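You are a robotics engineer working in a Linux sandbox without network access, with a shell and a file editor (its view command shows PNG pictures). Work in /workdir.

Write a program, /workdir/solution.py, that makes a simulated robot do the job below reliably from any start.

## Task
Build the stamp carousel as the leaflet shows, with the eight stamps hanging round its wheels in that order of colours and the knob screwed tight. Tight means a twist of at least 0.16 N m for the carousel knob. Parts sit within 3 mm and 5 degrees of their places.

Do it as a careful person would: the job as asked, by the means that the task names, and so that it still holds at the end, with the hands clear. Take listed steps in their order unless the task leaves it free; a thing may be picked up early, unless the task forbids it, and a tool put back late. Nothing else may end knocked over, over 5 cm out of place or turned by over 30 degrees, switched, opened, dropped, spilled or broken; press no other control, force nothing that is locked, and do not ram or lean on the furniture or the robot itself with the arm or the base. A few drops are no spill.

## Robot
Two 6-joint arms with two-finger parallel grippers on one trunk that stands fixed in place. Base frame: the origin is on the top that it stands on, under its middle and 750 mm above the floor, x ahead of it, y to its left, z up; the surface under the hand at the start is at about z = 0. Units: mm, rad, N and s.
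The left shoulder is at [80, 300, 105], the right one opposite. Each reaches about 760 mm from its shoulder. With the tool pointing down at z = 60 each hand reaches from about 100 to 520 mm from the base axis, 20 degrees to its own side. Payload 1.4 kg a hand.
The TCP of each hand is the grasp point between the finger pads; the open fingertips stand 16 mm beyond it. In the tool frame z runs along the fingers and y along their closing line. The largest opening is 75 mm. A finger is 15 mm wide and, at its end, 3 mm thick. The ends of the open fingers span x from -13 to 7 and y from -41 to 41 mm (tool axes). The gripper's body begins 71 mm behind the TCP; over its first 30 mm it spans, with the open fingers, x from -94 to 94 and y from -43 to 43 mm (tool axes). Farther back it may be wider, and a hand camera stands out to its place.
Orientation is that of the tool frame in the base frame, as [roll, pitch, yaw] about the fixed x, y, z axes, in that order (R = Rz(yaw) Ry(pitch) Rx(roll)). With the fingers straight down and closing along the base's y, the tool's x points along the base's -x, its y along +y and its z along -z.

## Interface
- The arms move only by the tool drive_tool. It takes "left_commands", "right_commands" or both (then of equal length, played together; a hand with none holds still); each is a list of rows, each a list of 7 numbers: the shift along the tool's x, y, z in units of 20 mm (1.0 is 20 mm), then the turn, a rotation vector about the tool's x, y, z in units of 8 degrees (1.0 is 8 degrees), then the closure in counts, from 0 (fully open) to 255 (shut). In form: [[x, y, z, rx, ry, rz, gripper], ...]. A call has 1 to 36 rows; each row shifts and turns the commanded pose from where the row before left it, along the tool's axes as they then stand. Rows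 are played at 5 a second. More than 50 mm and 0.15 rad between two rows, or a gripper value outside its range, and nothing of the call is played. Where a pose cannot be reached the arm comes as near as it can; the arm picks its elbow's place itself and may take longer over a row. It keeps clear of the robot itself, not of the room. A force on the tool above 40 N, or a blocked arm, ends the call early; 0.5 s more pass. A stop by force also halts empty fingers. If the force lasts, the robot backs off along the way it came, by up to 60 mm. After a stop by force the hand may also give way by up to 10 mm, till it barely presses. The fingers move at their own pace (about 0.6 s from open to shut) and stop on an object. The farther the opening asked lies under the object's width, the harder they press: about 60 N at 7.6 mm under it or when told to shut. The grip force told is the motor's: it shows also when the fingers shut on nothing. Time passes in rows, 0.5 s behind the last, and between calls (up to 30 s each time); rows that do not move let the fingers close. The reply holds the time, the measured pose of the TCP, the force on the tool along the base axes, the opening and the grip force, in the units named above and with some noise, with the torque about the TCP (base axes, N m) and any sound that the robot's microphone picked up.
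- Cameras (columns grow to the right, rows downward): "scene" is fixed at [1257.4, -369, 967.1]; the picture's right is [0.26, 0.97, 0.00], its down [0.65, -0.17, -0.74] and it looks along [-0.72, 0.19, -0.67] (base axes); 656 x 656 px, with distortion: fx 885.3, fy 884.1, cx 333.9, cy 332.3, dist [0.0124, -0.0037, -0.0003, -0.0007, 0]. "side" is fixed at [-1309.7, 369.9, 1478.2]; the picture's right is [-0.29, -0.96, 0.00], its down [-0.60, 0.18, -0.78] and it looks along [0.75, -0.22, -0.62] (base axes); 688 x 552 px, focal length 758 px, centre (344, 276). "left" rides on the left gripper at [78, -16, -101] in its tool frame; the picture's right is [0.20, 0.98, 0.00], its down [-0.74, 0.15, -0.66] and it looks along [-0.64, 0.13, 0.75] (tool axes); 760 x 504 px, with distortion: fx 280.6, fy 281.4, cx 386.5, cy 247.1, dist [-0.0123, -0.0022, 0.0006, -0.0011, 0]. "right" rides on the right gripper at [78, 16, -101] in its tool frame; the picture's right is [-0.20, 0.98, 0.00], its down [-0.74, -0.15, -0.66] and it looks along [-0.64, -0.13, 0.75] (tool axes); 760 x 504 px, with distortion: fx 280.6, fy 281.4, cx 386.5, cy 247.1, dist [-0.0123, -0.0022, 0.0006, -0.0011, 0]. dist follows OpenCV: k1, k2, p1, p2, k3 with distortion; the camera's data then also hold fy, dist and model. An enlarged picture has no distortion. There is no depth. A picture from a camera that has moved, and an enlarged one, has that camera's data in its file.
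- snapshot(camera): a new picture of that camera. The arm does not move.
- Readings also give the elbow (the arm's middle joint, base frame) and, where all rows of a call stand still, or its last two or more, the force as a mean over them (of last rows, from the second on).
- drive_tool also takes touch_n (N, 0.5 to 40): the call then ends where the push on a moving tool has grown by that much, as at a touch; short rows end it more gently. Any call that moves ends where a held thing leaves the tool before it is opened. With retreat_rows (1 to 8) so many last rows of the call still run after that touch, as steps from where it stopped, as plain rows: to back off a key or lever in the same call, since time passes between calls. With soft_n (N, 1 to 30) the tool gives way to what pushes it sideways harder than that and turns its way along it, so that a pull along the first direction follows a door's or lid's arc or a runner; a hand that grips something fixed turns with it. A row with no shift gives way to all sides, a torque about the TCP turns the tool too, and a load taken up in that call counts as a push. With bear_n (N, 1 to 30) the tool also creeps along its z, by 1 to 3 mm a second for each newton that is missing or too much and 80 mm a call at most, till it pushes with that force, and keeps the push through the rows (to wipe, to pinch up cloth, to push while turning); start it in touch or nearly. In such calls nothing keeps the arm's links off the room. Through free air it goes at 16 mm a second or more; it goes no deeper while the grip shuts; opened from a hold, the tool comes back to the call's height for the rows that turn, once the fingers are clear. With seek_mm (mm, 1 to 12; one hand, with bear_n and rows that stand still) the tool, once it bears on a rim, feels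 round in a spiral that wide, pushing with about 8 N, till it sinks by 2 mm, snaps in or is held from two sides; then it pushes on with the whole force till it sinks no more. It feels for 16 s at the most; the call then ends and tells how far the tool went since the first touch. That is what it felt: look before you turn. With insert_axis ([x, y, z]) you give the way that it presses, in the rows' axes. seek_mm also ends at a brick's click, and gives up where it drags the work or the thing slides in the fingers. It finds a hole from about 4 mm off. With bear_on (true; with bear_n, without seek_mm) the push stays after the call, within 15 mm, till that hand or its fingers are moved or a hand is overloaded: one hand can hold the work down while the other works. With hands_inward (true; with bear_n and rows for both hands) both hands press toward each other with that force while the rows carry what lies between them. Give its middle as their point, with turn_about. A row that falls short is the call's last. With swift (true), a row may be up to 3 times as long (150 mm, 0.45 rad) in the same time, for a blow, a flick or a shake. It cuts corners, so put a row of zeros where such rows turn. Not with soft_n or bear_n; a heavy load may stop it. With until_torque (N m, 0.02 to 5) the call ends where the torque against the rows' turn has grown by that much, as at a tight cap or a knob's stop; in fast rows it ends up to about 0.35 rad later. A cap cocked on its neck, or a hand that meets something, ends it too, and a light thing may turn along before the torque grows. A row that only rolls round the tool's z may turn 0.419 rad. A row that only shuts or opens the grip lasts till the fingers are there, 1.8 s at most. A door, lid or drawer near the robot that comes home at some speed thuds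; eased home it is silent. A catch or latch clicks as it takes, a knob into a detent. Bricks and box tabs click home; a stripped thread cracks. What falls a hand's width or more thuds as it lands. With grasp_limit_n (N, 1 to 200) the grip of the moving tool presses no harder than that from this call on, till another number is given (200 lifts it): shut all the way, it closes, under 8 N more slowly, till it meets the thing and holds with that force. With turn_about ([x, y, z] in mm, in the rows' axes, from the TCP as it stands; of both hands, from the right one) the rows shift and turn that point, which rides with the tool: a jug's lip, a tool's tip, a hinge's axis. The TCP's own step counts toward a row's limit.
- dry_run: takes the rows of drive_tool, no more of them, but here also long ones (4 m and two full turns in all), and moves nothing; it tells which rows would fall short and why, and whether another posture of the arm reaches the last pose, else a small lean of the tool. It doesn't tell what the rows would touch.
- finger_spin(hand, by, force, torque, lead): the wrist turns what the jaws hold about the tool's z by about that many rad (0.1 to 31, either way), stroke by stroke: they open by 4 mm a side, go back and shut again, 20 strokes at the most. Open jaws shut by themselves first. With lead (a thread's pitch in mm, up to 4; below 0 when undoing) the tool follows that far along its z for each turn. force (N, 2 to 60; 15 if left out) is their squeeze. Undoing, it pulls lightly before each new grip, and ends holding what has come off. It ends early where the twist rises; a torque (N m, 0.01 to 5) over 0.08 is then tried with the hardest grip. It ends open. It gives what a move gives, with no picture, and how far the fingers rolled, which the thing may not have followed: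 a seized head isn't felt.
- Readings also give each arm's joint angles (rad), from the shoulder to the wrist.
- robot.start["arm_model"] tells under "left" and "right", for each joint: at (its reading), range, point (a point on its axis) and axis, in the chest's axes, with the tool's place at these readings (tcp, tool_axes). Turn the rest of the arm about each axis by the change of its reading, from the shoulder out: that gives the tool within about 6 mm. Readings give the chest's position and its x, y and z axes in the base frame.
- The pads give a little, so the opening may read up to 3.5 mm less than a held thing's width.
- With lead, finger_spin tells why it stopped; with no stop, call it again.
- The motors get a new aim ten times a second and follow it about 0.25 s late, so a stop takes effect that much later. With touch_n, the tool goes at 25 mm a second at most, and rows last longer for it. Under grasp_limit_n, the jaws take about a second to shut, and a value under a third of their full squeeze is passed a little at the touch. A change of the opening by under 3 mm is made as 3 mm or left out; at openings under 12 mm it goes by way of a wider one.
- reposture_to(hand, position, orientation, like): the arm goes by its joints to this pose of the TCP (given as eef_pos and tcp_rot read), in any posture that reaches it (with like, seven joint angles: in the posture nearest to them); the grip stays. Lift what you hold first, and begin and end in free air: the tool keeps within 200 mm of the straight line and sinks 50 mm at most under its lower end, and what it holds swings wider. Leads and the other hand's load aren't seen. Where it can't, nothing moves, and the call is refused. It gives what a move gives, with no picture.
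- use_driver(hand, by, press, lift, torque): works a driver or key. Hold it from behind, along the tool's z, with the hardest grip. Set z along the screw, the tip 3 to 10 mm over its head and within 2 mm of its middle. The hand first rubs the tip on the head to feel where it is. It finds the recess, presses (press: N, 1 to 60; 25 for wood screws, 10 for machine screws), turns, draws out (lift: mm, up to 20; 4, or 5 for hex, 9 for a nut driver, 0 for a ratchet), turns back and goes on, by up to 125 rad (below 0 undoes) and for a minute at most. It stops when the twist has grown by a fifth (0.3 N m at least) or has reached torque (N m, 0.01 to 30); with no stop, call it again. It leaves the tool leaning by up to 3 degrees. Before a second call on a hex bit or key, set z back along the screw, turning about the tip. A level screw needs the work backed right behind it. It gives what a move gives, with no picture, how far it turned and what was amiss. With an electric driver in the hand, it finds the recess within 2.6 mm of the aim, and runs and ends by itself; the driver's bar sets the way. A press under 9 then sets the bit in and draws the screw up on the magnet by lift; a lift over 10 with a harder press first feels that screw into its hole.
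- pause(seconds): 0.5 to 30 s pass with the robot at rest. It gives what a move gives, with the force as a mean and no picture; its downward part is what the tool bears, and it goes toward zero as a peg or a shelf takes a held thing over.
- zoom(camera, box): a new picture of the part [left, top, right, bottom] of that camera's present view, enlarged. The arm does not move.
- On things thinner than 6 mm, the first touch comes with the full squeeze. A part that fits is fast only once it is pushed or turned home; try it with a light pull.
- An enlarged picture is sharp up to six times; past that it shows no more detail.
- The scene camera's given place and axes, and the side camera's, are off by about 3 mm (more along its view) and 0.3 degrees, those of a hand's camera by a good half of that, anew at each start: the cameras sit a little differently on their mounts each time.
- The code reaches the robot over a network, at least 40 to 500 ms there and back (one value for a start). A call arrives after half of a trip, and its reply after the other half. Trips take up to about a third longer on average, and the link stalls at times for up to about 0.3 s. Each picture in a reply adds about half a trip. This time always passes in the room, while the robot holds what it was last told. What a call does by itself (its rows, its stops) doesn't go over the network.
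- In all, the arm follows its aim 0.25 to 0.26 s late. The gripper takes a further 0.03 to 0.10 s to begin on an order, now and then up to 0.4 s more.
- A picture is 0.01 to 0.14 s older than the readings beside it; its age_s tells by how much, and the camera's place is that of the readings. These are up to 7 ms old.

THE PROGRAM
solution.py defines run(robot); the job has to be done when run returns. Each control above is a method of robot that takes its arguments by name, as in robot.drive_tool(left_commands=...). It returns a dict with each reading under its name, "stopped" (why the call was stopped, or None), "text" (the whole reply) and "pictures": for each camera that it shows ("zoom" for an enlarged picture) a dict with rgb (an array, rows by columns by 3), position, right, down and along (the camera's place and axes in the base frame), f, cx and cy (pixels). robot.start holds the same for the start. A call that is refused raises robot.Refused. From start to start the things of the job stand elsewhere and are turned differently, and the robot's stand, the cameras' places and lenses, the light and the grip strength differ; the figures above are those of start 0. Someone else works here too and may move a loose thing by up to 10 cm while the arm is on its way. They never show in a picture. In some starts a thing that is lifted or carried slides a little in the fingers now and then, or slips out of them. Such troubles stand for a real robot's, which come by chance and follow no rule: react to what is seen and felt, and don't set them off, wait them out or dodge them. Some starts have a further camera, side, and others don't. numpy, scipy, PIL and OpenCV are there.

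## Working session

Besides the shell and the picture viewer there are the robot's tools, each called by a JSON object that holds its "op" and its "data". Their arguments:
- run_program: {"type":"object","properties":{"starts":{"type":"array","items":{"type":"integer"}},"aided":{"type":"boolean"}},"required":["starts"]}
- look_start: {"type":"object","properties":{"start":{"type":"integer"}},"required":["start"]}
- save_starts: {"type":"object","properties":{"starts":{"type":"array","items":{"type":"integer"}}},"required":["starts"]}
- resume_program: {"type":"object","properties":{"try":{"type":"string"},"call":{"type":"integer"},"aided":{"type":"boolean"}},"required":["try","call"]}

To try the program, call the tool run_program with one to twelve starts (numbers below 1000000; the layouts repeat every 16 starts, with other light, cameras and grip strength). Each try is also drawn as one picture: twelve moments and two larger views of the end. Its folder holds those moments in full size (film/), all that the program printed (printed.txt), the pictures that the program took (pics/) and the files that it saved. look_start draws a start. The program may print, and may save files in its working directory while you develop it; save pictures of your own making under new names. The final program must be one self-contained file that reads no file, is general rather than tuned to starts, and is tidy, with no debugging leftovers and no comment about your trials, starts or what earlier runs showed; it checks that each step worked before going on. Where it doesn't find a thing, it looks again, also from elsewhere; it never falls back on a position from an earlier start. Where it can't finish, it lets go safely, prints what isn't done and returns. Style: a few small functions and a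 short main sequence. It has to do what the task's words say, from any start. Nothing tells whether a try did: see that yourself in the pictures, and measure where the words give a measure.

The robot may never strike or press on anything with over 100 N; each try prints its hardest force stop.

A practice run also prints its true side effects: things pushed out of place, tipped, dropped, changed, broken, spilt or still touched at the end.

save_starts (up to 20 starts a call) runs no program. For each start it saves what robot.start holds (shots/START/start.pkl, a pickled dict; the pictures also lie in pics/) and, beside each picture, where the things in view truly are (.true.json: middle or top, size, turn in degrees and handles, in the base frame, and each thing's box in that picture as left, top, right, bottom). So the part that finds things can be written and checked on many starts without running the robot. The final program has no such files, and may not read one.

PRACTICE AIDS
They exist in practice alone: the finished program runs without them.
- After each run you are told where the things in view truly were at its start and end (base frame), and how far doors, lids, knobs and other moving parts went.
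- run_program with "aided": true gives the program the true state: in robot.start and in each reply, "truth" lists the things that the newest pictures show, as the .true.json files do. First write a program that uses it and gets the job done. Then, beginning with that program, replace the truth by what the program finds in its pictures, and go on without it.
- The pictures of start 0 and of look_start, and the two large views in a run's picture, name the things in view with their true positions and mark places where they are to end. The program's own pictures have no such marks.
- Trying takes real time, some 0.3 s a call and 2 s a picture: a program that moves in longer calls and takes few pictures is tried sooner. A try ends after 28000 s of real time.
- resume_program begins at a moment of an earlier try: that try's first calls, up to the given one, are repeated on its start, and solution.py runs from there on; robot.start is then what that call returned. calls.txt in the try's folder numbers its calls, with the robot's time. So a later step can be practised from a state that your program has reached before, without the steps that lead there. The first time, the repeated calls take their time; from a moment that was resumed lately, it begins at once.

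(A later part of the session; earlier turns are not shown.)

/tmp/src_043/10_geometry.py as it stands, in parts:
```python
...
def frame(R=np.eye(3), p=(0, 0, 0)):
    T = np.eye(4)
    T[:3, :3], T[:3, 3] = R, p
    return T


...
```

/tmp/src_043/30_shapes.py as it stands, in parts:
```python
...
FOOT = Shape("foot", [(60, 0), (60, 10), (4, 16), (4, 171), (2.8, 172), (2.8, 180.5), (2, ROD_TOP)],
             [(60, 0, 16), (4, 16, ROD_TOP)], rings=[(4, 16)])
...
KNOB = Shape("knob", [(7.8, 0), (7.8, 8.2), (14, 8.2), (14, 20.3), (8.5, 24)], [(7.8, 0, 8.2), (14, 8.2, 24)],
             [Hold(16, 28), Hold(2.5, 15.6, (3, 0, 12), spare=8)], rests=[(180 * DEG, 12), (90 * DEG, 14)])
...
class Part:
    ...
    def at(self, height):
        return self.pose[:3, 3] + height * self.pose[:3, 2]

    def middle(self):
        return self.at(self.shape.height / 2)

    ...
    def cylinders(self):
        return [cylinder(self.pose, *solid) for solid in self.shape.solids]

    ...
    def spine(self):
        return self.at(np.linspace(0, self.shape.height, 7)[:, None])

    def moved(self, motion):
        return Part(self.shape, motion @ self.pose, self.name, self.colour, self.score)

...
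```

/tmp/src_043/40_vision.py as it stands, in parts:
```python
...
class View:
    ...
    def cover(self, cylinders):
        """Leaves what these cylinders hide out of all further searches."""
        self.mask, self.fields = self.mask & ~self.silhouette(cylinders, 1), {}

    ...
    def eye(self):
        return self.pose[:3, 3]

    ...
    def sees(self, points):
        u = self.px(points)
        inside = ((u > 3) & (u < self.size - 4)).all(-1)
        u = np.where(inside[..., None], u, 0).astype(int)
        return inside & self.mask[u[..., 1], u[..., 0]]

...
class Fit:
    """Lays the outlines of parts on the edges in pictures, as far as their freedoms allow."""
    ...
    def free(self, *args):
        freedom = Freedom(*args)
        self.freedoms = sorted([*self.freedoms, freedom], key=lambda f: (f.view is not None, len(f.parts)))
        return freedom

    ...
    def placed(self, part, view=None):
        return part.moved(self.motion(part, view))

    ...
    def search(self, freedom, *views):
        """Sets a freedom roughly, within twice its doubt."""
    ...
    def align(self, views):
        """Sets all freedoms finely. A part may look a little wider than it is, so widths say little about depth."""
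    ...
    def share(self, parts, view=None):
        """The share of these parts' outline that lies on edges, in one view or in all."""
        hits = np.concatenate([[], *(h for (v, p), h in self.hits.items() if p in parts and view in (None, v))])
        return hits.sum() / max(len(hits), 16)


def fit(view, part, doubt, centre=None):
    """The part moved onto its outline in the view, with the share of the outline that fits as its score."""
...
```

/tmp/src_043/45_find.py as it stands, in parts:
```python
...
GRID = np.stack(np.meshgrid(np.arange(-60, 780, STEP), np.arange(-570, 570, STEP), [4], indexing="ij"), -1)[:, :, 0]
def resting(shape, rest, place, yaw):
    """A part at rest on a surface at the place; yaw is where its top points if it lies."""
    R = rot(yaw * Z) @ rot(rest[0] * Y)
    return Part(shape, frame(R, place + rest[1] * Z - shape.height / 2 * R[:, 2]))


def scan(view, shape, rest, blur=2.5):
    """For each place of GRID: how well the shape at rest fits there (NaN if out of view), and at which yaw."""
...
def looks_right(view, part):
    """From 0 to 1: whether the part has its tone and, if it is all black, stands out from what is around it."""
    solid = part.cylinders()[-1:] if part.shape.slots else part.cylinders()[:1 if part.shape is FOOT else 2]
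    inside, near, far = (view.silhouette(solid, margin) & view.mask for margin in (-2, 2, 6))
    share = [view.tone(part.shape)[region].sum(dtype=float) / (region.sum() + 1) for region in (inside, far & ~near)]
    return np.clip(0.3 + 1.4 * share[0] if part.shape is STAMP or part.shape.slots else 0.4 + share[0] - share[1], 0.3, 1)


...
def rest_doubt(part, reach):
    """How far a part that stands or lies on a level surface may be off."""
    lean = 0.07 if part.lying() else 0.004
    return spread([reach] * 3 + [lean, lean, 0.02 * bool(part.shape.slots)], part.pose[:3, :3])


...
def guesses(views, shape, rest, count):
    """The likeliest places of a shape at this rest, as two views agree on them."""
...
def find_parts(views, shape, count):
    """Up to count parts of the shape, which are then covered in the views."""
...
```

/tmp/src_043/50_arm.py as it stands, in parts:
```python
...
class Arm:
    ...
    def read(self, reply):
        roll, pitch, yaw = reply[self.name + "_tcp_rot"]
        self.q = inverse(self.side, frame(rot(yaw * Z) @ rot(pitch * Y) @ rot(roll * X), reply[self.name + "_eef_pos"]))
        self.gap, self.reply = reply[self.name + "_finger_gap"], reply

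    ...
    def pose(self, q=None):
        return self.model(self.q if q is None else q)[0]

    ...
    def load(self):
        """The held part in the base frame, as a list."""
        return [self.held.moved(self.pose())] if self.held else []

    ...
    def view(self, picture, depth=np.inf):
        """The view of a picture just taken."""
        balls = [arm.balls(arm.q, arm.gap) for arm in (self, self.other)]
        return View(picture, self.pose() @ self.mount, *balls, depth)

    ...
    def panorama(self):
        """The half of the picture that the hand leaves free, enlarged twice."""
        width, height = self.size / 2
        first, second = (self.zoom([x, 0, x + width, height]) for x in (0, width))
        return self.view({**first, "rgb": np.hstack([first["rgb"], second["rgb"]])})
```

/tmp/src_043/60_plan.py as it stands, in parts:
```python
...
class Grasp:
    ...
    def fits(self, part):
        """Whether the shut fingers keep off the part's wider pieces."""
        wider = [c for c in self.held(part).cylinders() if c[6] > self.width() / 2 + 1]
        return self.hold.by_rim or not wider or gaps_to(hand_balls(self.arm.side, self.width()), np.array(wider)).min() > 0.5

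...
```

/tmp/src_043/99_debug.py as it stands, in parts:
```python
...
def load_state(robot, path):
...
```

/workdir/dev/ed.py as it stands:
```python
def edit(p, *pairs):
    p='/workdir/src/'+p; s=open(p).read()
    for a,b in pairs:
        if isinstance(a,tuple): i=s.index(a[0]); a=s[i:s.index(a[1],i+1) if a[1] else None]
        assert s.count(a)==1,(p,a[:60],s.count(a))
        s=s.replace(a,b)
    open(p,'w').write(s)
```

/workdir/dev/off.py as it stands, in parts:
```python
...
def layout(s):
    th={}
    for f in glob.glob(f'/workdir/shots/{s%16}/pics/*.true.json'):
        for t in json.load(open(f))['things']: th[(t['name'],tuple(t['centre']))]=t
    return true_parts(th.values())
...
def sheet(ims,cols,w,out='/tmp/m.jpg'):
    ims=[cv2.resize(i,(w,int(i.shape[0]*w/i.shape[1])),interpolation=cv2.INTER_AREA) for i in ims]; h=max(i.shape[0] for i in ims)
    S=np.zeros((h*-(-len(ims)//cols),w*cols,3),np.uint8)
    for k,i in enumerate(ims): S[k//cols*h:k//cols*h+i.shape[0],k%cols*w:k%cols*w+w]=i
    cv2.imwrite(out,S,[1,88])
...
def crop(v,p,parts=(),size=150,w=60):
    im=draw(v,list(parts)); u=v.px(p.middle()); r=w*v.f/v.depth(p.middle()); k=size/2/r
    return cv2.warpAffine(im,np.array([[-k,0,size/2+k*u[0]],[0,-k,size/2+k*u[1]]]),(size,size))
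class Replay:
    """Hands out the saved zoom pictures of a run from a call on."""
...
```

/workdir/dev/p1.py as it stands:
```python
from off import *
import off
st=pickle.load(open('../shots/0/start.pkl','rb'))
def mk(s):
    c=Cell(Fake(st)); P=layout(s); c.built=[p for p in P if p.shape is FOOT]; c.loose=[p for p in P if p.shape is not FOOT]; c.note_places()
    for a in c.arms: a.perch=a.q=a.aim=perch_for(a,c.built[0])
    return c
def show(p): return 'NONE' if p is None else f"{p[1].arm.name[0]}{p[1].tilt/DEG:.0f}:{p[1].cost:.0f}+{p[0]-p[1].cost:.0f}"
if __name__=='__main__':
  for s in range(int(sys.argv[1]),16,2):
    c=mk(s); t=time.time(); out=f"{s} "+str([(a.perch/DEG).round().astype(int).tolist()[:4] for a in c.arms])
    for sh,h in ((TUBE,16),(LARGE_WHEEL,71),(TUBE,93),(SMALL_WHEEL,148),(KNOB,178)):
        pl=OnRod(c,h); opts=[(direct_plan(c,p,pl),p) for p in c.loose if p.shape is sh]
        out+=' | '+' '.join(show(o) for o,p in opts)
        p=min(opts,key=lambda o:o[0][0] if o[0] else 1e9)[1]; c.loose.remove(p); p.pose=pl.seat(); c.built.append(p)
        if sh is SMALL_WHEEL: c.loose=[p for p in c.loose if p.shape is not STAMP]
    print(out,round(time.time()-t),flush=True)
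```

View /tmp/m.jpg

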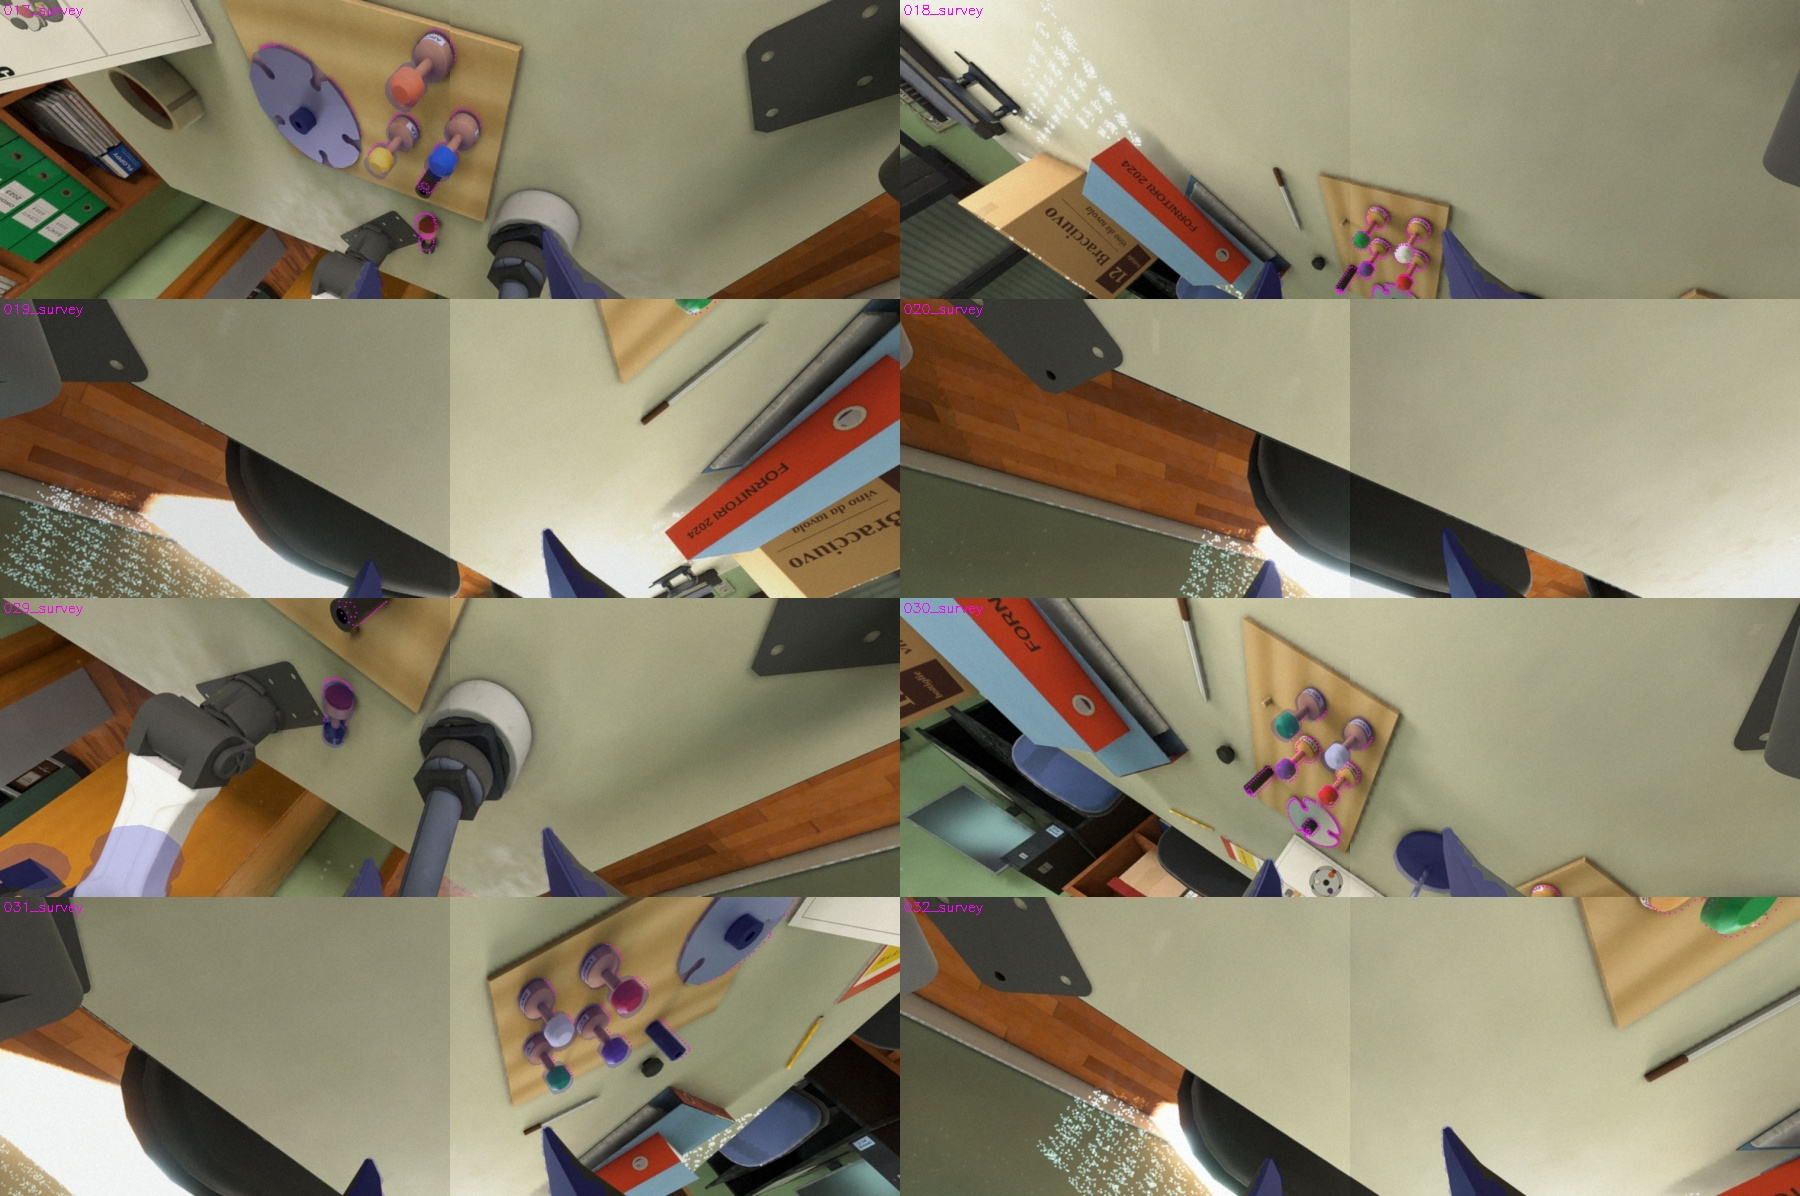

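```bash
cd /workdir && cat src/40_vision.py
```

```text
# ---------------------------------------------------------------- pictures

TRUST = 0.3         # neighbouring edge points err alike, so each counts for less than one


def camera_pose(picture):
    return frame(rot(rotvec(np.array([picture["right"], picture["down"], picture["along"]]).T)), picture["position"])


class View:
    """A picture with its camera. It is masked where the hand shows, and the other arm if that is nearer than depth."""

    def __init__(self, picture, pose, own_balls, other_balls, depth):
        self.rgb, self.pose = picture["rgb"], pose
        self.f, self.centre = picture["f"], np.array([picture["cx"], picture["cy"]])
        self.size = np.array(self.rgb.shape[1::-1])
        self.image = np.sqrt(self.rgb.astype(np.float32) + 6) * 16
        self.fields, self.tones = {}, []
        balls = np.vstack([own_balls, other_balls[self.depth(other_balls[:, :3]) < depth]])
        self.mask = ~self.silhouette([[*ball[:3], *unit(ball[:3] - self.eye()), ball[3], 0] for ball in balls], 0.7)

    def silhouette(self, cylinders, margin=0):
        image = np.zeros(self.rgb.shape[:2], np.uint8)
        circle = np.array([level(a) for a in np.arange(12) * np.pi / 6])
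        for *values, radius, half in cylinders:
            centre, axis = np.reshape(values, (2, 3))
            across = unit(np.cross(axis, self.pose[:3, 1] + 0.01))
            rim = centre + (radius + margin) * circle @ [across, np.cross(axis, across), axis]
            ends = np.vstack([rim - (half + margin) * axis, rim + (half + margin) * axis])
            if self.depth(ends).min() > 15:
                cv2.fillConvexPoly(image, cv2.convexHull(self.px(ends).astype(np.int32)), 1)
        return image > 0

    def cover(self, cylinders):
        """Leaves what these cylinders hide out of all further searches."""
        self.mask, self.fields = self.mask & ~self.silhouette(cylinders, 1), {}

    def tone(self, shape):
        """For each pixel, from 0 to 1: whether it is wooden (for a stamp) or black (for the other parts)."""
        if not self.tones:
            smooth = cv2.blur(self.rgb, (3, 3)).astype(np.float32) + 4
            red, green, blue = np.moveaxis(smooth, 2, 0)
            grey = smooth.max(2)
            around = cv2.dilate(cv2.resize(grey, None, fx=1 / 12, fy=1 / 12, interpolation=cv2.INTER_AREA), np.ones((15, 15)))
            around = cv2.resize(cv2.blur(around, (5, 5)), tuple(self.size))
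            wooden = 5 * np.minimum(red - blue, 4 * (red - green)) / red - 0.4
            black = 2.8 - 4 * (2 * grey - smooth.min(2)) / around
            self.tones = [tone.clip(0, 1).astype(np.float16) for tone in (black, wooden)]
        return self.tones[shape is STAMP]

    def tone_at(self, shape, points):
        x, y = np.moveaxis(self.px(points).clip(0, self.size - 1).astype(int), -1, 0)
        return self.tone(shape)[y, x].astype(np.float32)

    def eye(self):
        return self.pose[:3, 3]

    def depth(self, points):
        return (points - self.eye()) @ self.pose[:3, 2]

    def px(self, points):
        local = (np.asarray(points, float) - self.eye()) @ self.pose[:3, :3]
        return self.f * local[..., :2] / np.maximum(local[..., 2:], 1) + self.centre

    def sees(self, points):
        u = self.px(points)
        inside = ((u > 3) & (u < self.size - 4)).all(-1)
        u = np.where(inside[..., None], u, 0).astype(int)
        return inside & self.mask[u[..., 1], u[..., 0]]

    def normals(self, points, tangents):
        t = unit(self.px(points + 0.01 * tangents) - self.px(points) + 1e-12)
        return np.c_[t[:, 1], -t[:, 0]]

    def field(self, blur):
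        """The edges as pairs of bytes: vectors of a strength up to 100, at twice their normal's angle."""
        if blur not in self.fields:
            smooth = cv2.GaussianBlur(self.image, (0, 0), 1.0)
            gx, gy = cv2.Sobel(smooth, -1, 1, 0) / 8, cv2.Sobel(smooth, -1, 0, 1) / 8
            xx, yy, xy = ((a * b).sum(2) for a, b in ((gx, gx), (gy, gy), (gx, gy)))
            z = np.dstack([xx - yy, 2 * xy]) * (self.mask / (xx + yy + 20))[..., None]
            z = cv2.GaussianBlur(z, (0, 0), blur) * max(1, blur / 1.5)
            z[[0, -1]] = z[:, [0, -1]] = 0
            self.fields[blur] = np.rint(100 * z).clip(-127, 127).astype(np.int8).view(np.int16).ravel()
        return self.fields[blur]

    def scores(self, points, tangents, shifts, blur):
        """How well a contour fits the edges, for each of many small shifts (of all its points, or of each)."""
        n = self.normals(points, tangents)
        K = (np.array([[self.f, 0, self.centre[0] + 0.5], [0, self.f, self.centre[1] + 0.5], [0, 0, 1]])
             @ self.pose[:3, :3].T).astype(np.float32)
        here, there = (points - self.eye()).astype(np.float32) @ K.T, shifts.astype(np.float32) @ K.T
        x, y, depth = (here[:, i] + there[..., i] for i in range(3))
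        x, y = (np.clip(u / np.maximum(depth, 1), 0, size - 1).astype(np.int32) for u, size in zip((x, y), self.size))
        wanted = np.c_[n[:, 0] ** 2 - n[:, 1] ** 2, 2 * n[:, 0] * n[:, 1]].astype(np.float32).ravel()
        return self.field(blur).take(y * int(self.size[0]) + x).view(np.int8) @ wanted / (100 * len(n))

    def outline(self, part, others, step_px):
        """The part's edges that neither itself, the others nor the robot hide."""
        eye = apply(inv(part.pose), self.eye())
        points, tangents = part.shape.contour(eye, step_px * norm(eye) / self.f)
        points, tangents = apply(part.pose, points), tangents @ part.pose[:3, :3].T
        seen = self.sees(points)
        for other in others:
            if other is not part and seen.any():
                seen[seen] = ~other.hides(points[seen], self.eye())
        return points[seen], tangents[seen]

    def edges(self, pixels, normals, reach):
        """For each pixel, the way along its normal to the likeliest edge, and that edge's weight."""
        way = np.arange(-reach - 3, reach + 3.01, 0.5)
        rows = []
        for aside in (-1.5, 0, 1.5):
            u = (pixels + aside * normals[:, ::-1] * [-1, 1])[:, None] + normals[:, None] * way[:, None]
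            rows.append(cv2.remap(self.image, u.astype(np.float32), None, cv2.INTER_LINEAR, borderMode=cv2.BORDER_REPLICATE))
        slope = 2 * norm(gaussian_filter1d(sum(rows) / 3, 1.6, axis=1, order=1), axis=2)
        askew = norm(gaussian_filter1d(rows[2] - rows[0], 1.6, axis=1), axis=2)[:, 6:-6] / 2
        a, b, c, way = slope[:, 5:-7], slope[:, 6:-6], slope[:, 7:-5], way[6:-6]
        merit = np.sqrt(b) * np.exp(-0.7 * (way / reach) ** 2) * ((b >= a) & (b >= c) & (b > 1.5) & (b > askew))
        best = np.arange(len(pixels)), merit.argmax(1)
        a, b, c = a[best], b[best], c[best]
        return way[best[1]] + 0.25 * (a - c) / np.minimum(a - 2 * b + c, -1e-6), (merit[best] > 0) * b ** 2 / (b ** 2 + 16)

    def colour(self, point, radius):
        x, y = self.px(point).clip(0, self.size - 1).astype(int)
        r = max(1, int(radius * self.f / max(self.depth(point), 30)))
        return np.median(self.rgb[max(y - r, 0):y + r + 1, max(x - r, 0):x + r + 1].reshape(-1, 3), axis=0)


def spread(sigma, axes=np.eye(3)):
    """Three shifts and three turns along the axes, as the columns of a matrix: how far a pose may be off."""
    return np.kron(np.eye(2), axes) * np.maximum(sigma, 1e-6)


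@dataclass(eq=False)
class Freedom:
    """How some parts may be off together, in all views or in one: about a centre, by the columns of the doubt."""
    parts: list
    centre: np.ndarray
    doubt: np.ndarray
    view: View = None
    x = np.zeros(6)

    def moves(self, part, view):
        return part in self.parts and self.view in (None, view)


class Fit:
    """Lays the outlines of parts on the edges in pictures, as far as their freedoms allow."""

    def __init__(self, parts):
        self.parts, self.freedoms, self.hits = list(parts), [], {}

    def free(self, *args):
        freedom = Freedom(*args)
        self.freedoms = sorted([*self.freedoms, freedom], key=lambda f: (f.view is not None, len(f.parts)))
        return freedom

    def motion(self, part, view=None, first=0):
        motion = np.eye(4)
        for freedom in self.freedoms[first:]:
            if freedom.moves(part, view):
                motion = twist(freedom.x, freedom.centre) @ motion
        return motion

    def placed(self, part, view=None):
        return part.moved(self.motion(part, view))

    def pivot(self, freedom, view):
        return apply(self.motion(freedom.parts[0], view, self.freedoms.index(freedom)), freedom.centre)

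    def outlines(self, view, parts, step_px):
        """For each of the parts, its edges in the view."""
        placed_now = {part: self.placed(part, view) for part in self.parts}
        return [view.outline(placed_now[part], placed_now.values(), step_px) for part in parts]

    def search(self, freedom, *views):
        """Sets a freedom roughly, within twice its doubt."""
        draws = np.random.default_rng(0).uniform(-2, 2, (2500 if np.sum(norm(freedom.doubt, axis=0) > 1e-5) > 1 else 100, 6))
        draws[0] = 0
        for blur, width in ((5, 1), (3, 0.35), (1.5, 0.12)):
            x, scores, count = width * draws @ freedom.doubt.T, 0, 0
            for view in views:
                points, tangents = (np.vstack(e) for e in zip(*self.outlines(view, freedom.parts, 7)))
                if len(points) >= 10:
                    some = slice(None, None, len(points) // 300 + 1)
                    shifts = x[:, None, :3] + np.cross(x[:, None, 3:], points[some] - self.pivot(freedom, view))
                    scores += len(points) * view.scores(points[some], tangents[some], shifts, blur)
                    count += len(points)
            freedom.x = freedom.x + x[np.argmax(scores / max(count, 1) - 0.002 * width ** 2 * (draws ** 2).sum(1))]

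    def equations(self, view, part, points, tangents, reach):
        """For each point: how the freedoms move it across its edge, how a wider part does, its misfit and weight."""
        pixels, normals = view.px(points), view.normals(points, tangents)
        slack = 1 + 0.15 * view.f / norm(points - view.eye(), axis=1).mean()
        G = np.stack([((view.px(points + 0.01 * e) - pixels) * normals).sum(1) * 100 for e in (X, Y, Z)], 1) / slack
        J = [f.moves(part, view) * np.c_[G, np.cross(points - self.pivot(f, view), G)] @ f.doubt for f in self.freedoms]
        pose = self.placed(part, view).pose
        outward = unit(apply(inv(pose), points) * [1, 1, 0] + 1e-9) @ pose[:3, :3].T
        way, weight = view.edges(pixels, normals, reach * slack)
        return np.hstack(J), 0.15 * (G * outward).sum(1, keepdims=True), way / slack, weight

    def align(self, views):
        """Sets all freedoms finely. A part may look a little wider than it is, so widths say little about depth."""
        for reach in (5, 3, 2, 2):
            blocks = {(view, part): self.equations(view, part, *edges, reach) for view in views
                      for part, edges in zip(self.parts, self.outlines(view, self.parts, 4)) if len(edges[0]) > 3}
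            if not blocks:
                return
            J, wider, way, weight = zip(*blocks.values())
            J, way, weight = np.c_[np.vstack(J), block_diag(*wider)], np.concatenate(way), np.concatenate(weight)
            x = np.r_[np.ravel([np.linalg.solve(f.doubt, f.x) for f in self.freedoms]), np.zeros(len(blocks))]
            step = 0 * x
            for scale in np.maximum(reach / np.array([1.5, 2, 3, 3]), 1.2):
                w = TRUST * weight / (1 + ((way - J @ step) / scale) ** 2) ** 2
                step = np.linalg.solve(J.T @ (J * w[:, None]) + np.eye(len(x)), J.T @ (w * way) - x)
            for i, freedom in enumerate(self.freedoms):
                freedom.x = freedom.x + freedom.doubt @ step[6 * i:6 * i + 6]
        hits = (abs(way - J @ step) < 1) & (weight > 0.2)
        self.hits = dict(zip(blocks, np.split(hits, np.cumsum([len(w) for w in wider]))))

    def share(self, parts, view=None):
        """The share of these parts' outline that lies on edges, in one view or in all."""
        hits = np.concatenate([[], *(h for (v, p), h in self.hits.items() if p in parts and view in (None, v))])
        return hits.sum() / max(len(hits), 16)


def fit(view, part, doubt, centre=None):
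    """The part moved onto its outline in the view, with the share of the outline that fits as its score."""
    fitting = Fit([part])
    fitting.search(fitting.free([part], part.middle() if centre is None else centre, doubt), view)
    fitting.align([view])
    found = fitting.placed(part)
    found.score = fitting.share([part])
    return found
```

```bash
cd /workdir/dev && cat > q10.py <<'EOF'
from p1 import *
run='/workdir/runs/043_start40'
r=Replay(run,790)
print(open(r.files[0]+'.json').read()[:600])
c=load_state(r,run+'/state_trouble0.pkl')
ps=[json.load(open(f+'.json')) for f in r.files[:90]]
print([(round(p['f']),p.get('of',p.get('camera'))) for p in ps])
EOF
python3 q10.py
```

```text
{"position": [138.1, 220.4, 215.4], "right": [0.2815, 0.958, -0.0537], "down": [0.6189, -0.1386, 0.7732], "along": [0.7333, -0.251, -0.6319], "f": 609.6, "cx": 417.2, "cy": 483.2, "age_s": 0.045}
[(610, None), (471, None), (412, None), (765, None), (783, None), (762, None), (781, None), (531, None), (528, None), (531, None), (528, None), (531, None), (528, None), (531, None), (528, None), (531, None), (528, None), (531, None), (528, None), (531, None), (528, None), (531, None), (528, None), (531, None), (528, None), (531, None), (528, None), (531, None), (528, None), (531, None), (528, None), (531, None), (528, None), (531, None), (528, None), (531, None), (528, None), (531, None), (528, None), (531, None), (528, None), (531, None), (528, None), (531, None), (528, None), (531, None), (528, None), (531, None), (528, None), (531, None), (528, None), (531, None), (528, None), (531, None), (528, None), (531, None), (528, None), (531, None), (528, None), (531, None), (528, None), (531, None), (528, None), (531, None), (528, None), (531, None), (528, None), (531, None), (528, None),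 (531, None), (528, None), (531, None), (528, None), (531, None), (528, None), (531, None), (528, None), (531, None), (528, None), (495, None), (425, None), (756, None), (771, None), (754, None), (778, None), (531, None), (528, None), (531, None), (528, None), (531, None)]
```

```bash
cd /workdir/dev && cat > q10.py <<'EOF'
from p1 import *
for run,call in (('/workdir/runs/043_start40',790),('/workdir/runs/043_start42',397),('/workdir/runs/043_start37',30),('/workdir/runs/040_start26',30)):
  r=Replay(run,call)
  ps=[json.load(open(f+'.json')) for f in r.files[:40]]
  print([(p['f'],p['cx'],p['cy'],cv2.imread(f+'.png').shape[:2]) for p,f in list(zip(ps,r.files))[11:15]+list(zip(ps,r.files))[25:27]])
EOF
python3 q10.py
```

```text
[(531.4, 771.9, 494.7, (505, 760)), (527.9, 12.1, 494.2, (505, 760)), (531.4, 771.9, 494.7, (505, 760)), (527.9, 12.1, 494.2, (505, 760)), (531.4, 771.9, 494.7, (505, 760)), (527.9, 12.1, 494.2, (505, 760))]
[(527.9, 12.1, 494.2, (505, 760)), (531.4, 771.9, 494.7, (505, 760)), (527.9, 12.1, 494.2, (505, 760)), (531.4, 771.9, 494.7, (505, 760)), (527.9, 12.1, 494.2, (505, 760)), (531.4, 771.9, 494.7, (505, 760))]
[(527.9, 12.1, 494.2, (505, 760)), (531.4, 771.9, 494.7, (505, 760)), (527.9, 12.1, 494.2, (505, 760)), (531.4, 771.9, 494.7, (505, 760)), (678.7, 398.4, 420.1, (505, 760)), (512.2, 429.7, 461.7, (505, 760))]
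[(527.9, 12.1, 494.2, (505, 760)), (531.4, 771.9, 494.7, (505, 760)), (527.9, 12.1, 494.2, (505, 760)), (531.4, 771.9, 494.7, (505, 760)), (746.5, 353.6, 567.3, (505, 760)), (511.9, 282.5, 464.0, (505, 760))]
```

```bash
cd /workdir && python3 - <<'EOF'
import sys; sys.path.insert(0,'dev')
from ed import edit
edit('50_arm.py',('''        return self.view({**first, "rgb": np.hstack([first["rgb"], second["rgb"]])})''',
'''        scale, size = first["f"] / second["f"], first["rgb"].shape[1::-1]
        shift = [first["cx"] - size[0] - scale * second["cx"], first["cy"] - scale * second["cy"]]
        matched = cv2.warpAffine(second["rgb"], np.c_[scale * np.eye(2), shift], size, None, cv2.INTER_CUBIC, cv2.BORDER_REPLICATE)
        return self.view({**first, "rgb": np.hstack([first["rgb"], matched])})'''))
EOF
cd dev; cat > q10.py <<'EOF'
from p1 import *
run='/workdir/runs/043_start40'
r=Replay(run,790); r.files=r.files[7:]
c=load_state(r,run+'/state_trouble0.pkl')
for a in c.arms: a.q=a.perch
views=[]
for rnd in range(3):
  for a in c.arms:
    for k in range(6): views.append(a.panorama())
    a.q=a.perch
k=[p for p in layout(8) if p.shape is KNOB][0]; F=[p for p in layout(8) if p.shape is FOOT][0]
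k=k.moved(frame(p=c.built[0].at(0)-F.at(0))); print(k.middle())
ims=[]
for i,v in enumerate(views):
    if v.sees(k.middle()) and norm(v.eye()-k.middle())<800:
        out=[]
        for rest in KNOB.rests:
            f=fit(v,resting(KNOB,rest,k.at(0),3.3),rest_doubt(k,4)); out.append((round(f.score,2),round(looks_right(v,f),2),f.middle().round()))
            ims.append(crop(v,f,[f],200,30))
        print(i,round(norm(v.eye()-k.middle())),*out)
sheet(ims,9,200)
for n in range(1,4):
    vs=[copy(v) for v in views[max(0,12*n-24):12*n]]
    debug=lambda *a: print(*a)
    for v in vs: v.cover(np.vstack([p.cylinders() for p in c.built]))
    print([(p.middle(),p.pose[:3,2],p.score) for p in find_parts(vs,KNOB,1)])
EOF
python3 q10.py
```

```text
[ 695.46 -257.56   12.  ]
7 664 (np.float64(0.89), np.float64(1.0), array([ 694., -260.,    7.])) (np.float64(0.61), np.float64(1.0), array([ 695., -259.,   10.])) (np.float64(0.62), np.float64(1.0), array([ 694., -260.,   11.]))
8 580 (np.float64(1.0), np.float64(1.0), array([ 693., -256.,    5.])) (np.float64(0.38), np.float64(1.0), array([ 692., -256.,    6.])) (np.float64(0.5), np.float64(1.0), array([ 692., -255.,    8.]))
10 584 (np.float64(0.93), np.float64(1.0), array([ 694., -256.,   10.])) (np.float64(0.62), np.float64(1.0), array([ 696., -256.,   12.])) (np.float64(0.67), np.float64(1.0), array([ 695., -256.,   13.]))
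11 595 (np.float64(0.96), np.float64(1.0), array([ 696., -253.,   12.])) (np.float64(0.63), np.float64(1.0), array([ 697., -253.,   14.])) (np.float64(0.69), np.float64(1.0), array([ 696., -253.,   14.]))
19 640 (np.float64(0.97), np.float64(1.0), array([ 695., -260.,    9.])) (np.float64(0.62), np.float64(1.0), array([ 696., -259.,   12.])) (np.float64(0.67), np.float64(1.0), array([ 696., -260.,   13.]))
20 595 (np.float64(1.0), np.float64(1.0), array([ 693., -255.,    6.])) (np.float64(0.45), np.float64(1.0), array([ 693., -255.,    8.])) (np.float64(0.43), np.float64(1.0), array([ 693., -255.,    9.]))
22 561 (np.float64(0.93), np.float64(1.0), array([ 695., -256.,   11.])) (np.float64(0.66), np.float64(1.0), array([ 696., -255.,   14.])) (np.float64(0.78), np.float64(1.0), array([ 695., -256.,   13.]))
23 603 (np.float64(0.96), np.float64(1.0), array([ 697., -253.,   12.])) (np.float64(0.54), np.float64(1.0), array([ 698., -253.,   14.])) (np.float64(0.58), np.float64(1.0), array([ 697., -252.,   15.]))
31 654 (np.float64(0.93), np.float64(1.0), array([ 694., -259.,    8.])) (np.float64(0.62), np.float64(1.0), array([ 696., -258.,   11.])) (np.float64(0.67), np.float64(1.0), array([ 695., -259.,   12.]))
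32 589 (np.float64(0.96), np.float64(1.0), array([ 693., -256.,    5.])) (np.float64(0.45), np.float64(1.0), array([ 693., -256.,    6.])) (np.float64(0.43), np.float64(1.0), array([ 693., -256.,    9.]))
34 572 (np.float64(0.93), np.float64(1.0), array([ 695., -256.,   10.])) (np.float64(0.69), np.float64(1.0), array([ 696., -255.,   13.])) (np.float64(0.74), np.float64(1.0), array([ 695., -256.,   12.]))
35 598 (np.float64(0.96), np.float64(1.0), array([ 695., -252.,   10.])) (np.float64(0.63), np.float64(1.0), array([ 696., -253.,   13.])) (np.float64(0.58), np.float64(1.0), array([ 695., -252.,   13.]))
[(array([ 687.7 , -257.01,   12.91]), array([-0., -0.,  1.]), np.float64(0.6502463054187192))]
[(array([ 688.01, -256.67,   17.07]), array([0.96, 0.27, 0.01]), np.float64(0.6645161290322581))]
[(array([ 686.44, -257.02,   16.58]), array([-0.97, -0.26, -0.01]), np.float64(0.674074074074074))]
```

View /tmp/m.jpg

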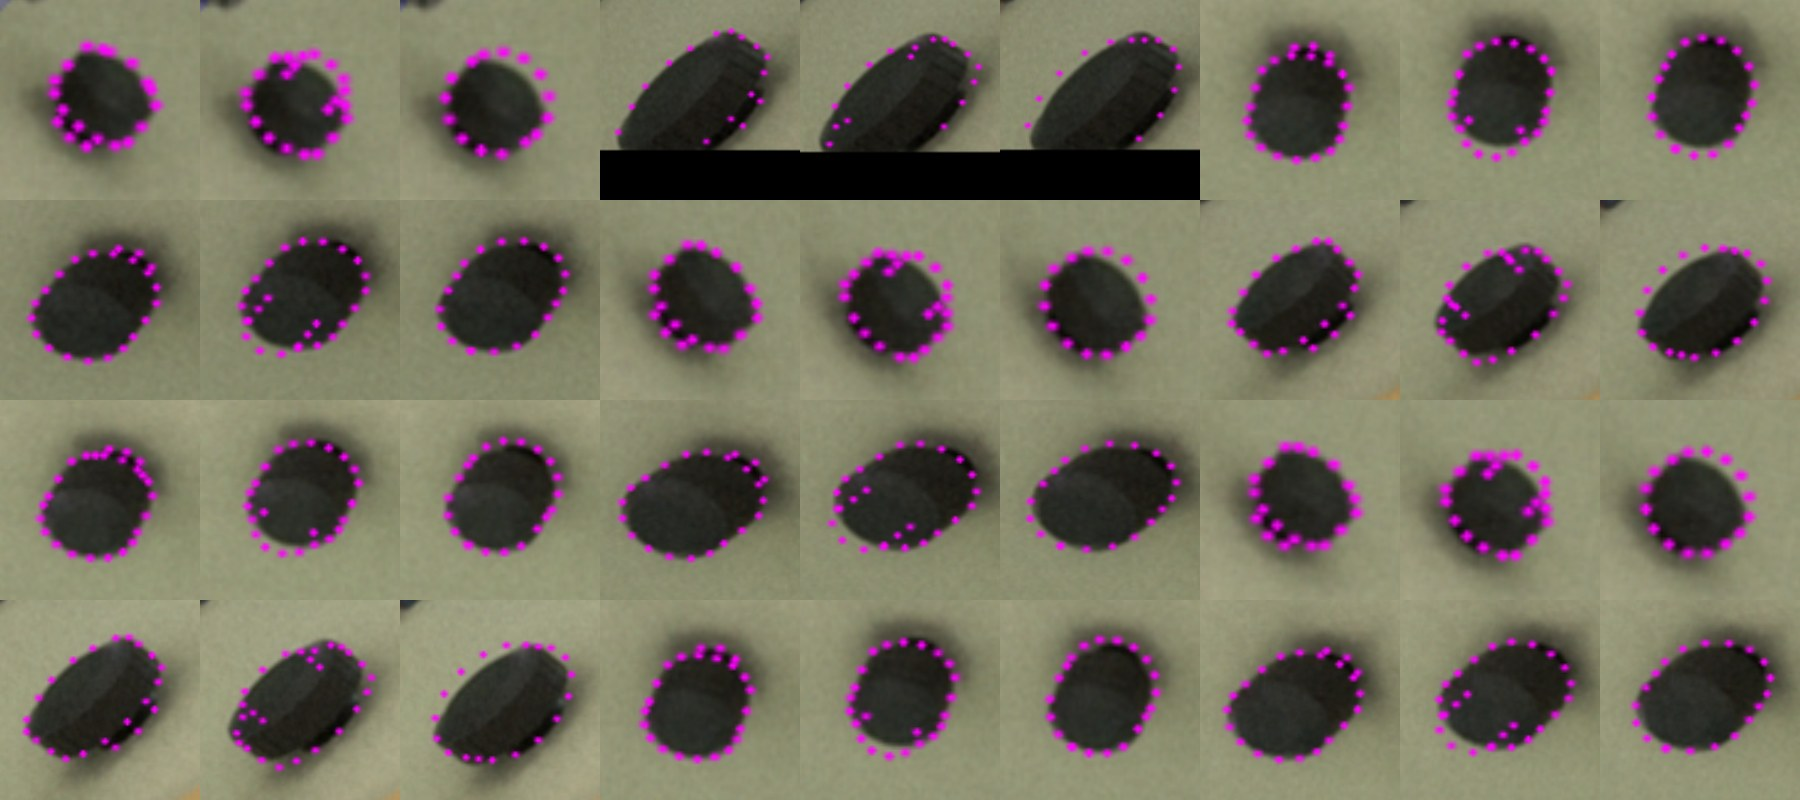

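```bash
cd /workdir/dev; python3 - <<'EOF'
s=open('q10.py').read()
s=s[:s.index('ims=[]')]+'''
for n in (1,2):
  vs=[copy(v) for v in views[max(0,12*n-24):12*n]]
  for v in vs: v.cover(np.vstack([p.cylinders() for p in c.built]))
  g=guesses(vs,KNOB,KNOB.rests[0],6)[0]; print('guess',g.middle())
  for v in vs:
    if v.sees(g.middle()):
        f=fit(v,g,rest_doubt(g,4)); fits=scan(v,KNOB,KNOB.rests[0])[0]; i,j=np.unravel_index(np.nanargmax(fits),fits.shape)
        print(round(norm(v.eye()-g.middle())),f.middle(),round(f.score,2),round(looks_right(v,f),2),v.sees(f.spine()).mean(),'peak',GRID[i,j],fits[i,j].round(2))
'''
open('q11.py','w').write(s)
EOF
python3 q11.py
```

```text
[ 695.46 -257.56   12.  ]
guess [ 684. -258.   16.]
652 [ 683.69 -262.23   12.24] 0.59 1.0 1.0 peak [ 672 -266    4] 0.96
568 [ 681.91 -255.1    11.21] 0.57 1.0 1.0 peak [ 668 -254    4] 0.69
573 [ 685.1 -259.2   15.8] 0.66 1.0 1.0 peak [ 684 -258    4] 0.98
584 [ 686.49 -253.71   18.52] 0.64 1.0 1.0 peak [ 688 -254    4] 1.08
guess [ 684. -258.   16.]
652 [ 683.69 -262.23   12.24] 0.59 1.0 1.0 peak [ 672 -266    4] 0.96
568 [ 681.91 -255.1    11.21] 0.57 1.0 1.0 peak [ 668 -254    4] 0.69
573 [ 685.1 -259.2   15.8] 0.66 1.0 1.0 peak [ 684 -258    4] 0.98
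584 [ 686.49 -253.71   18.52] 0.64 1.0 1.0 peak [ 688 -254    4] 1.08
628 [ 685.14 -261.85   14.8 ] 0.64 1.0 1.0 peak [ 680 -262    4] 0.9
583 [ 683.17 -254.25   12.04] 0.62 1.0 1.0 peak [ 672 -254    4] 0.94
550 [ 685.84 -258.09   17.36] 0.62 1.0 1.0 peak [ 688 -258    4] 1.06
592 [ 686.69 -252.39   18.49] 0.61 1.0 1.0 peak [ 688 -254    4] 0.95
```

```bash
cd /workdir/dev; python3 - <<'EOF'
s=open('q10.py').read()
s=s[:s.index('ims=[]')]+'''
ims=[]
for i in (7,10,11):
  v=views[i]
  for t in (0,0.25,0.5,0.75,1):
    g=resting(KNOB,KNOB.rests[0],(1-t)*np.array([684,-258,4])+t*k.at(0),0)
    F=Fit([g]); F.search(F.free([g],g.middle(),rest_doubt(g,4)),v); a=F.placed(g); F.align([v]); f=F.placed(g)
    print(i,t,a.middle(),f.middle(),f.pose[:3,2],F.share([g]),''.join('.x'[int(h)] for h in list(F.hits.values())[0]))
    ims.append(crop(v,f,[f],300,25))
sheet(ims,5,300)
'''
open('q11.py','w').write(s)
EOF
python3 q11.py
```

```text
[ 695.46 -257.56   12.  ]
7 0 [ 681.67 -263.88   10.82] [ 683.69 -262.23   12.24] [ 0. -0.  1.] 0.5925925925925926 xxx.xx.xxx..x.xx..xx.xx..x.
7 0.25 [ 683.51 -263.39    9.78] [ 686.31 -261.7    10.94] [ 0. -0.  1.] 0.6666666666666666 xxxxxx.xxx..x.xx..x..xxxxx.
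7 0.5 [ 687.05 -261.94    7.41] [ 688.82 -261.11    9.55] [ 0. -0.  1.] 0.7037037037037037 xxxxxx.xxx.xx.xx..x..xxxxx.
7 0.75 [ 688.42 -261.93    7.06] [ 691.33 -260.46    8.24] [ 0. -0.  1.] 0.7407407407407407 xxxxxxxxxxxxx.x...x..xxxxx.
7 1 [ 690.87 -261.21    5.65] [ 693.77 -259.8     6.81] [ 0. -0.  1.] 0.8888888888888888 xxxxxxxxxxxxx.xx..xxxxxxxxx
10 0 [ 677.06 -262.41   21.44] [ 685.1 -259.2   15.8] [-0. -0.  1.] 0.6551724137931034 ......xx....xxxxxxxxxxxxxxxxx
10 0.25 [ 687.95 -258.33   13.5 ] [ 687.47 -258.43   14.21] [0. 0. 1.] 0.5862068965517241 .......x....x.xxxxxxxxxxxxxxx
10 0.5 [ 684.51 -259.81   15.74] [ 689.8  -257.67   12.66] [0. 0. 1.] 0.75 ...x...xxxxxx.xxxxxxxxxxxxxx
10 0.75 [ 687.12 -258.87   13.69] [ 692.21 -256.85   11.19] [0. 0. 1.] 0.9285714285714286 xxxxxx.xxxxxx.xxxxxxxxxxxxxx
10 1 [ 691.98 -257.09   10.33] [ 694.28 -256.14    9.59] [0. 0. 1.] 0.9285714285714286 xxxxxx.xxxxxx.xxxxxxxxxxxxxx
11 0 [ 682.31 -253.62   21.89] [ 686.49 -253.71   18.52] [-0.  0.  1.] 0.6428571428571429 .....xx...x..xxxxxxxxxxxxxxx
11 0.25 [ 688.96 -253.18   16.3 ] [ 688.88 -253.6    16.76] [-0.  0.  1.] 0.7142857142857143 ..xx..x...x.xxxxxxxxxxxxxxxx
11 0.5 [ 685.42 -253.47   19.16] [ 691.26 -253.47   15.02] [-0.  0.  1.] 0.7857142857142857 ..xx..xx.xxxx.xxxxxxxxxxxxxx
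11 0.75 [ 689.42 -253.11   15.99] [ 693.59 -253.34   13.3 ] [ 0. -0.  1.] 0.8571428571428571 .xxxx..xxxxxx.xxxxxxxxxxxxxx
11 1 [ 689.46 -253.17   15.89] [ 696.06 -253.21   11.6 ] [ 0. -0.  1.] 0.9642857142857143 xxxxxx.xxxxxxxxxxxxxxxxxxxxx
```

View /tmp/m.jpg

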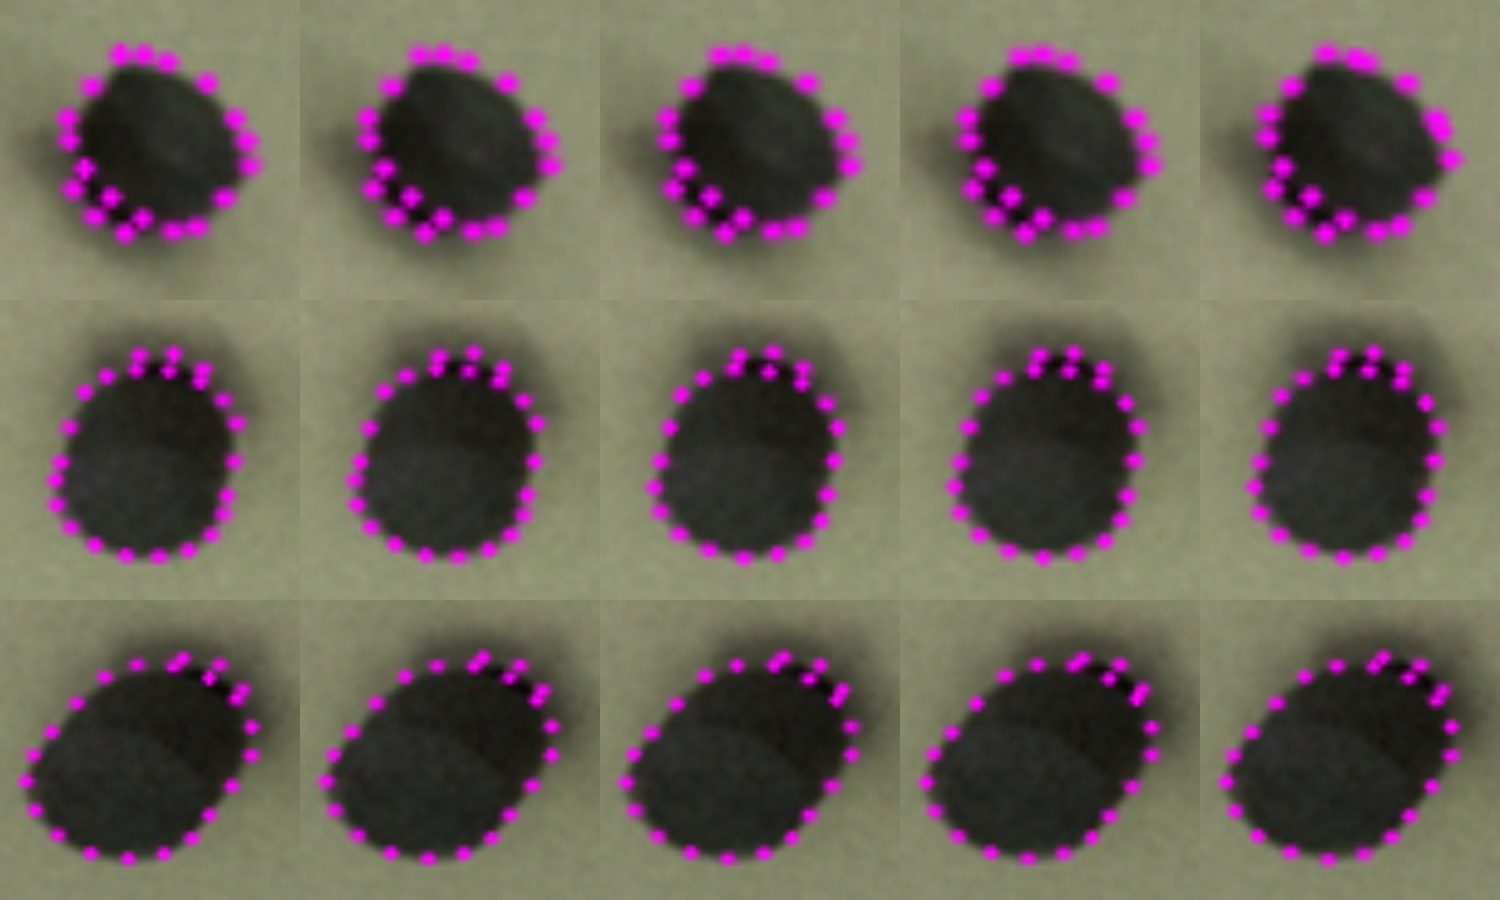

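```bash
cd /workdir; sed -n 749,757p runs/043_start40/debug.txt | cut -c1-200; ls dev/*.py | tr '\n' ' '; ls runs | tr '\n' ' '
```

```text
found knob [ 683.56 -257.1    14.47] [-0. -0.  1.] 0.63
plan knob 33.0 right (16, 28) 45.0
route right 1 74.26
route right 1 74.26
spot right [0.93 0.54] [13.42 -1.72 -5.97] in hand [ -3.42  -3.84 111.94] []
REFUSED
route right 1 74.26
TROUBLE knob: not to be reached 1172
=== state trouble3 call 1172 time 2207.7 2287.5 real 2796
```

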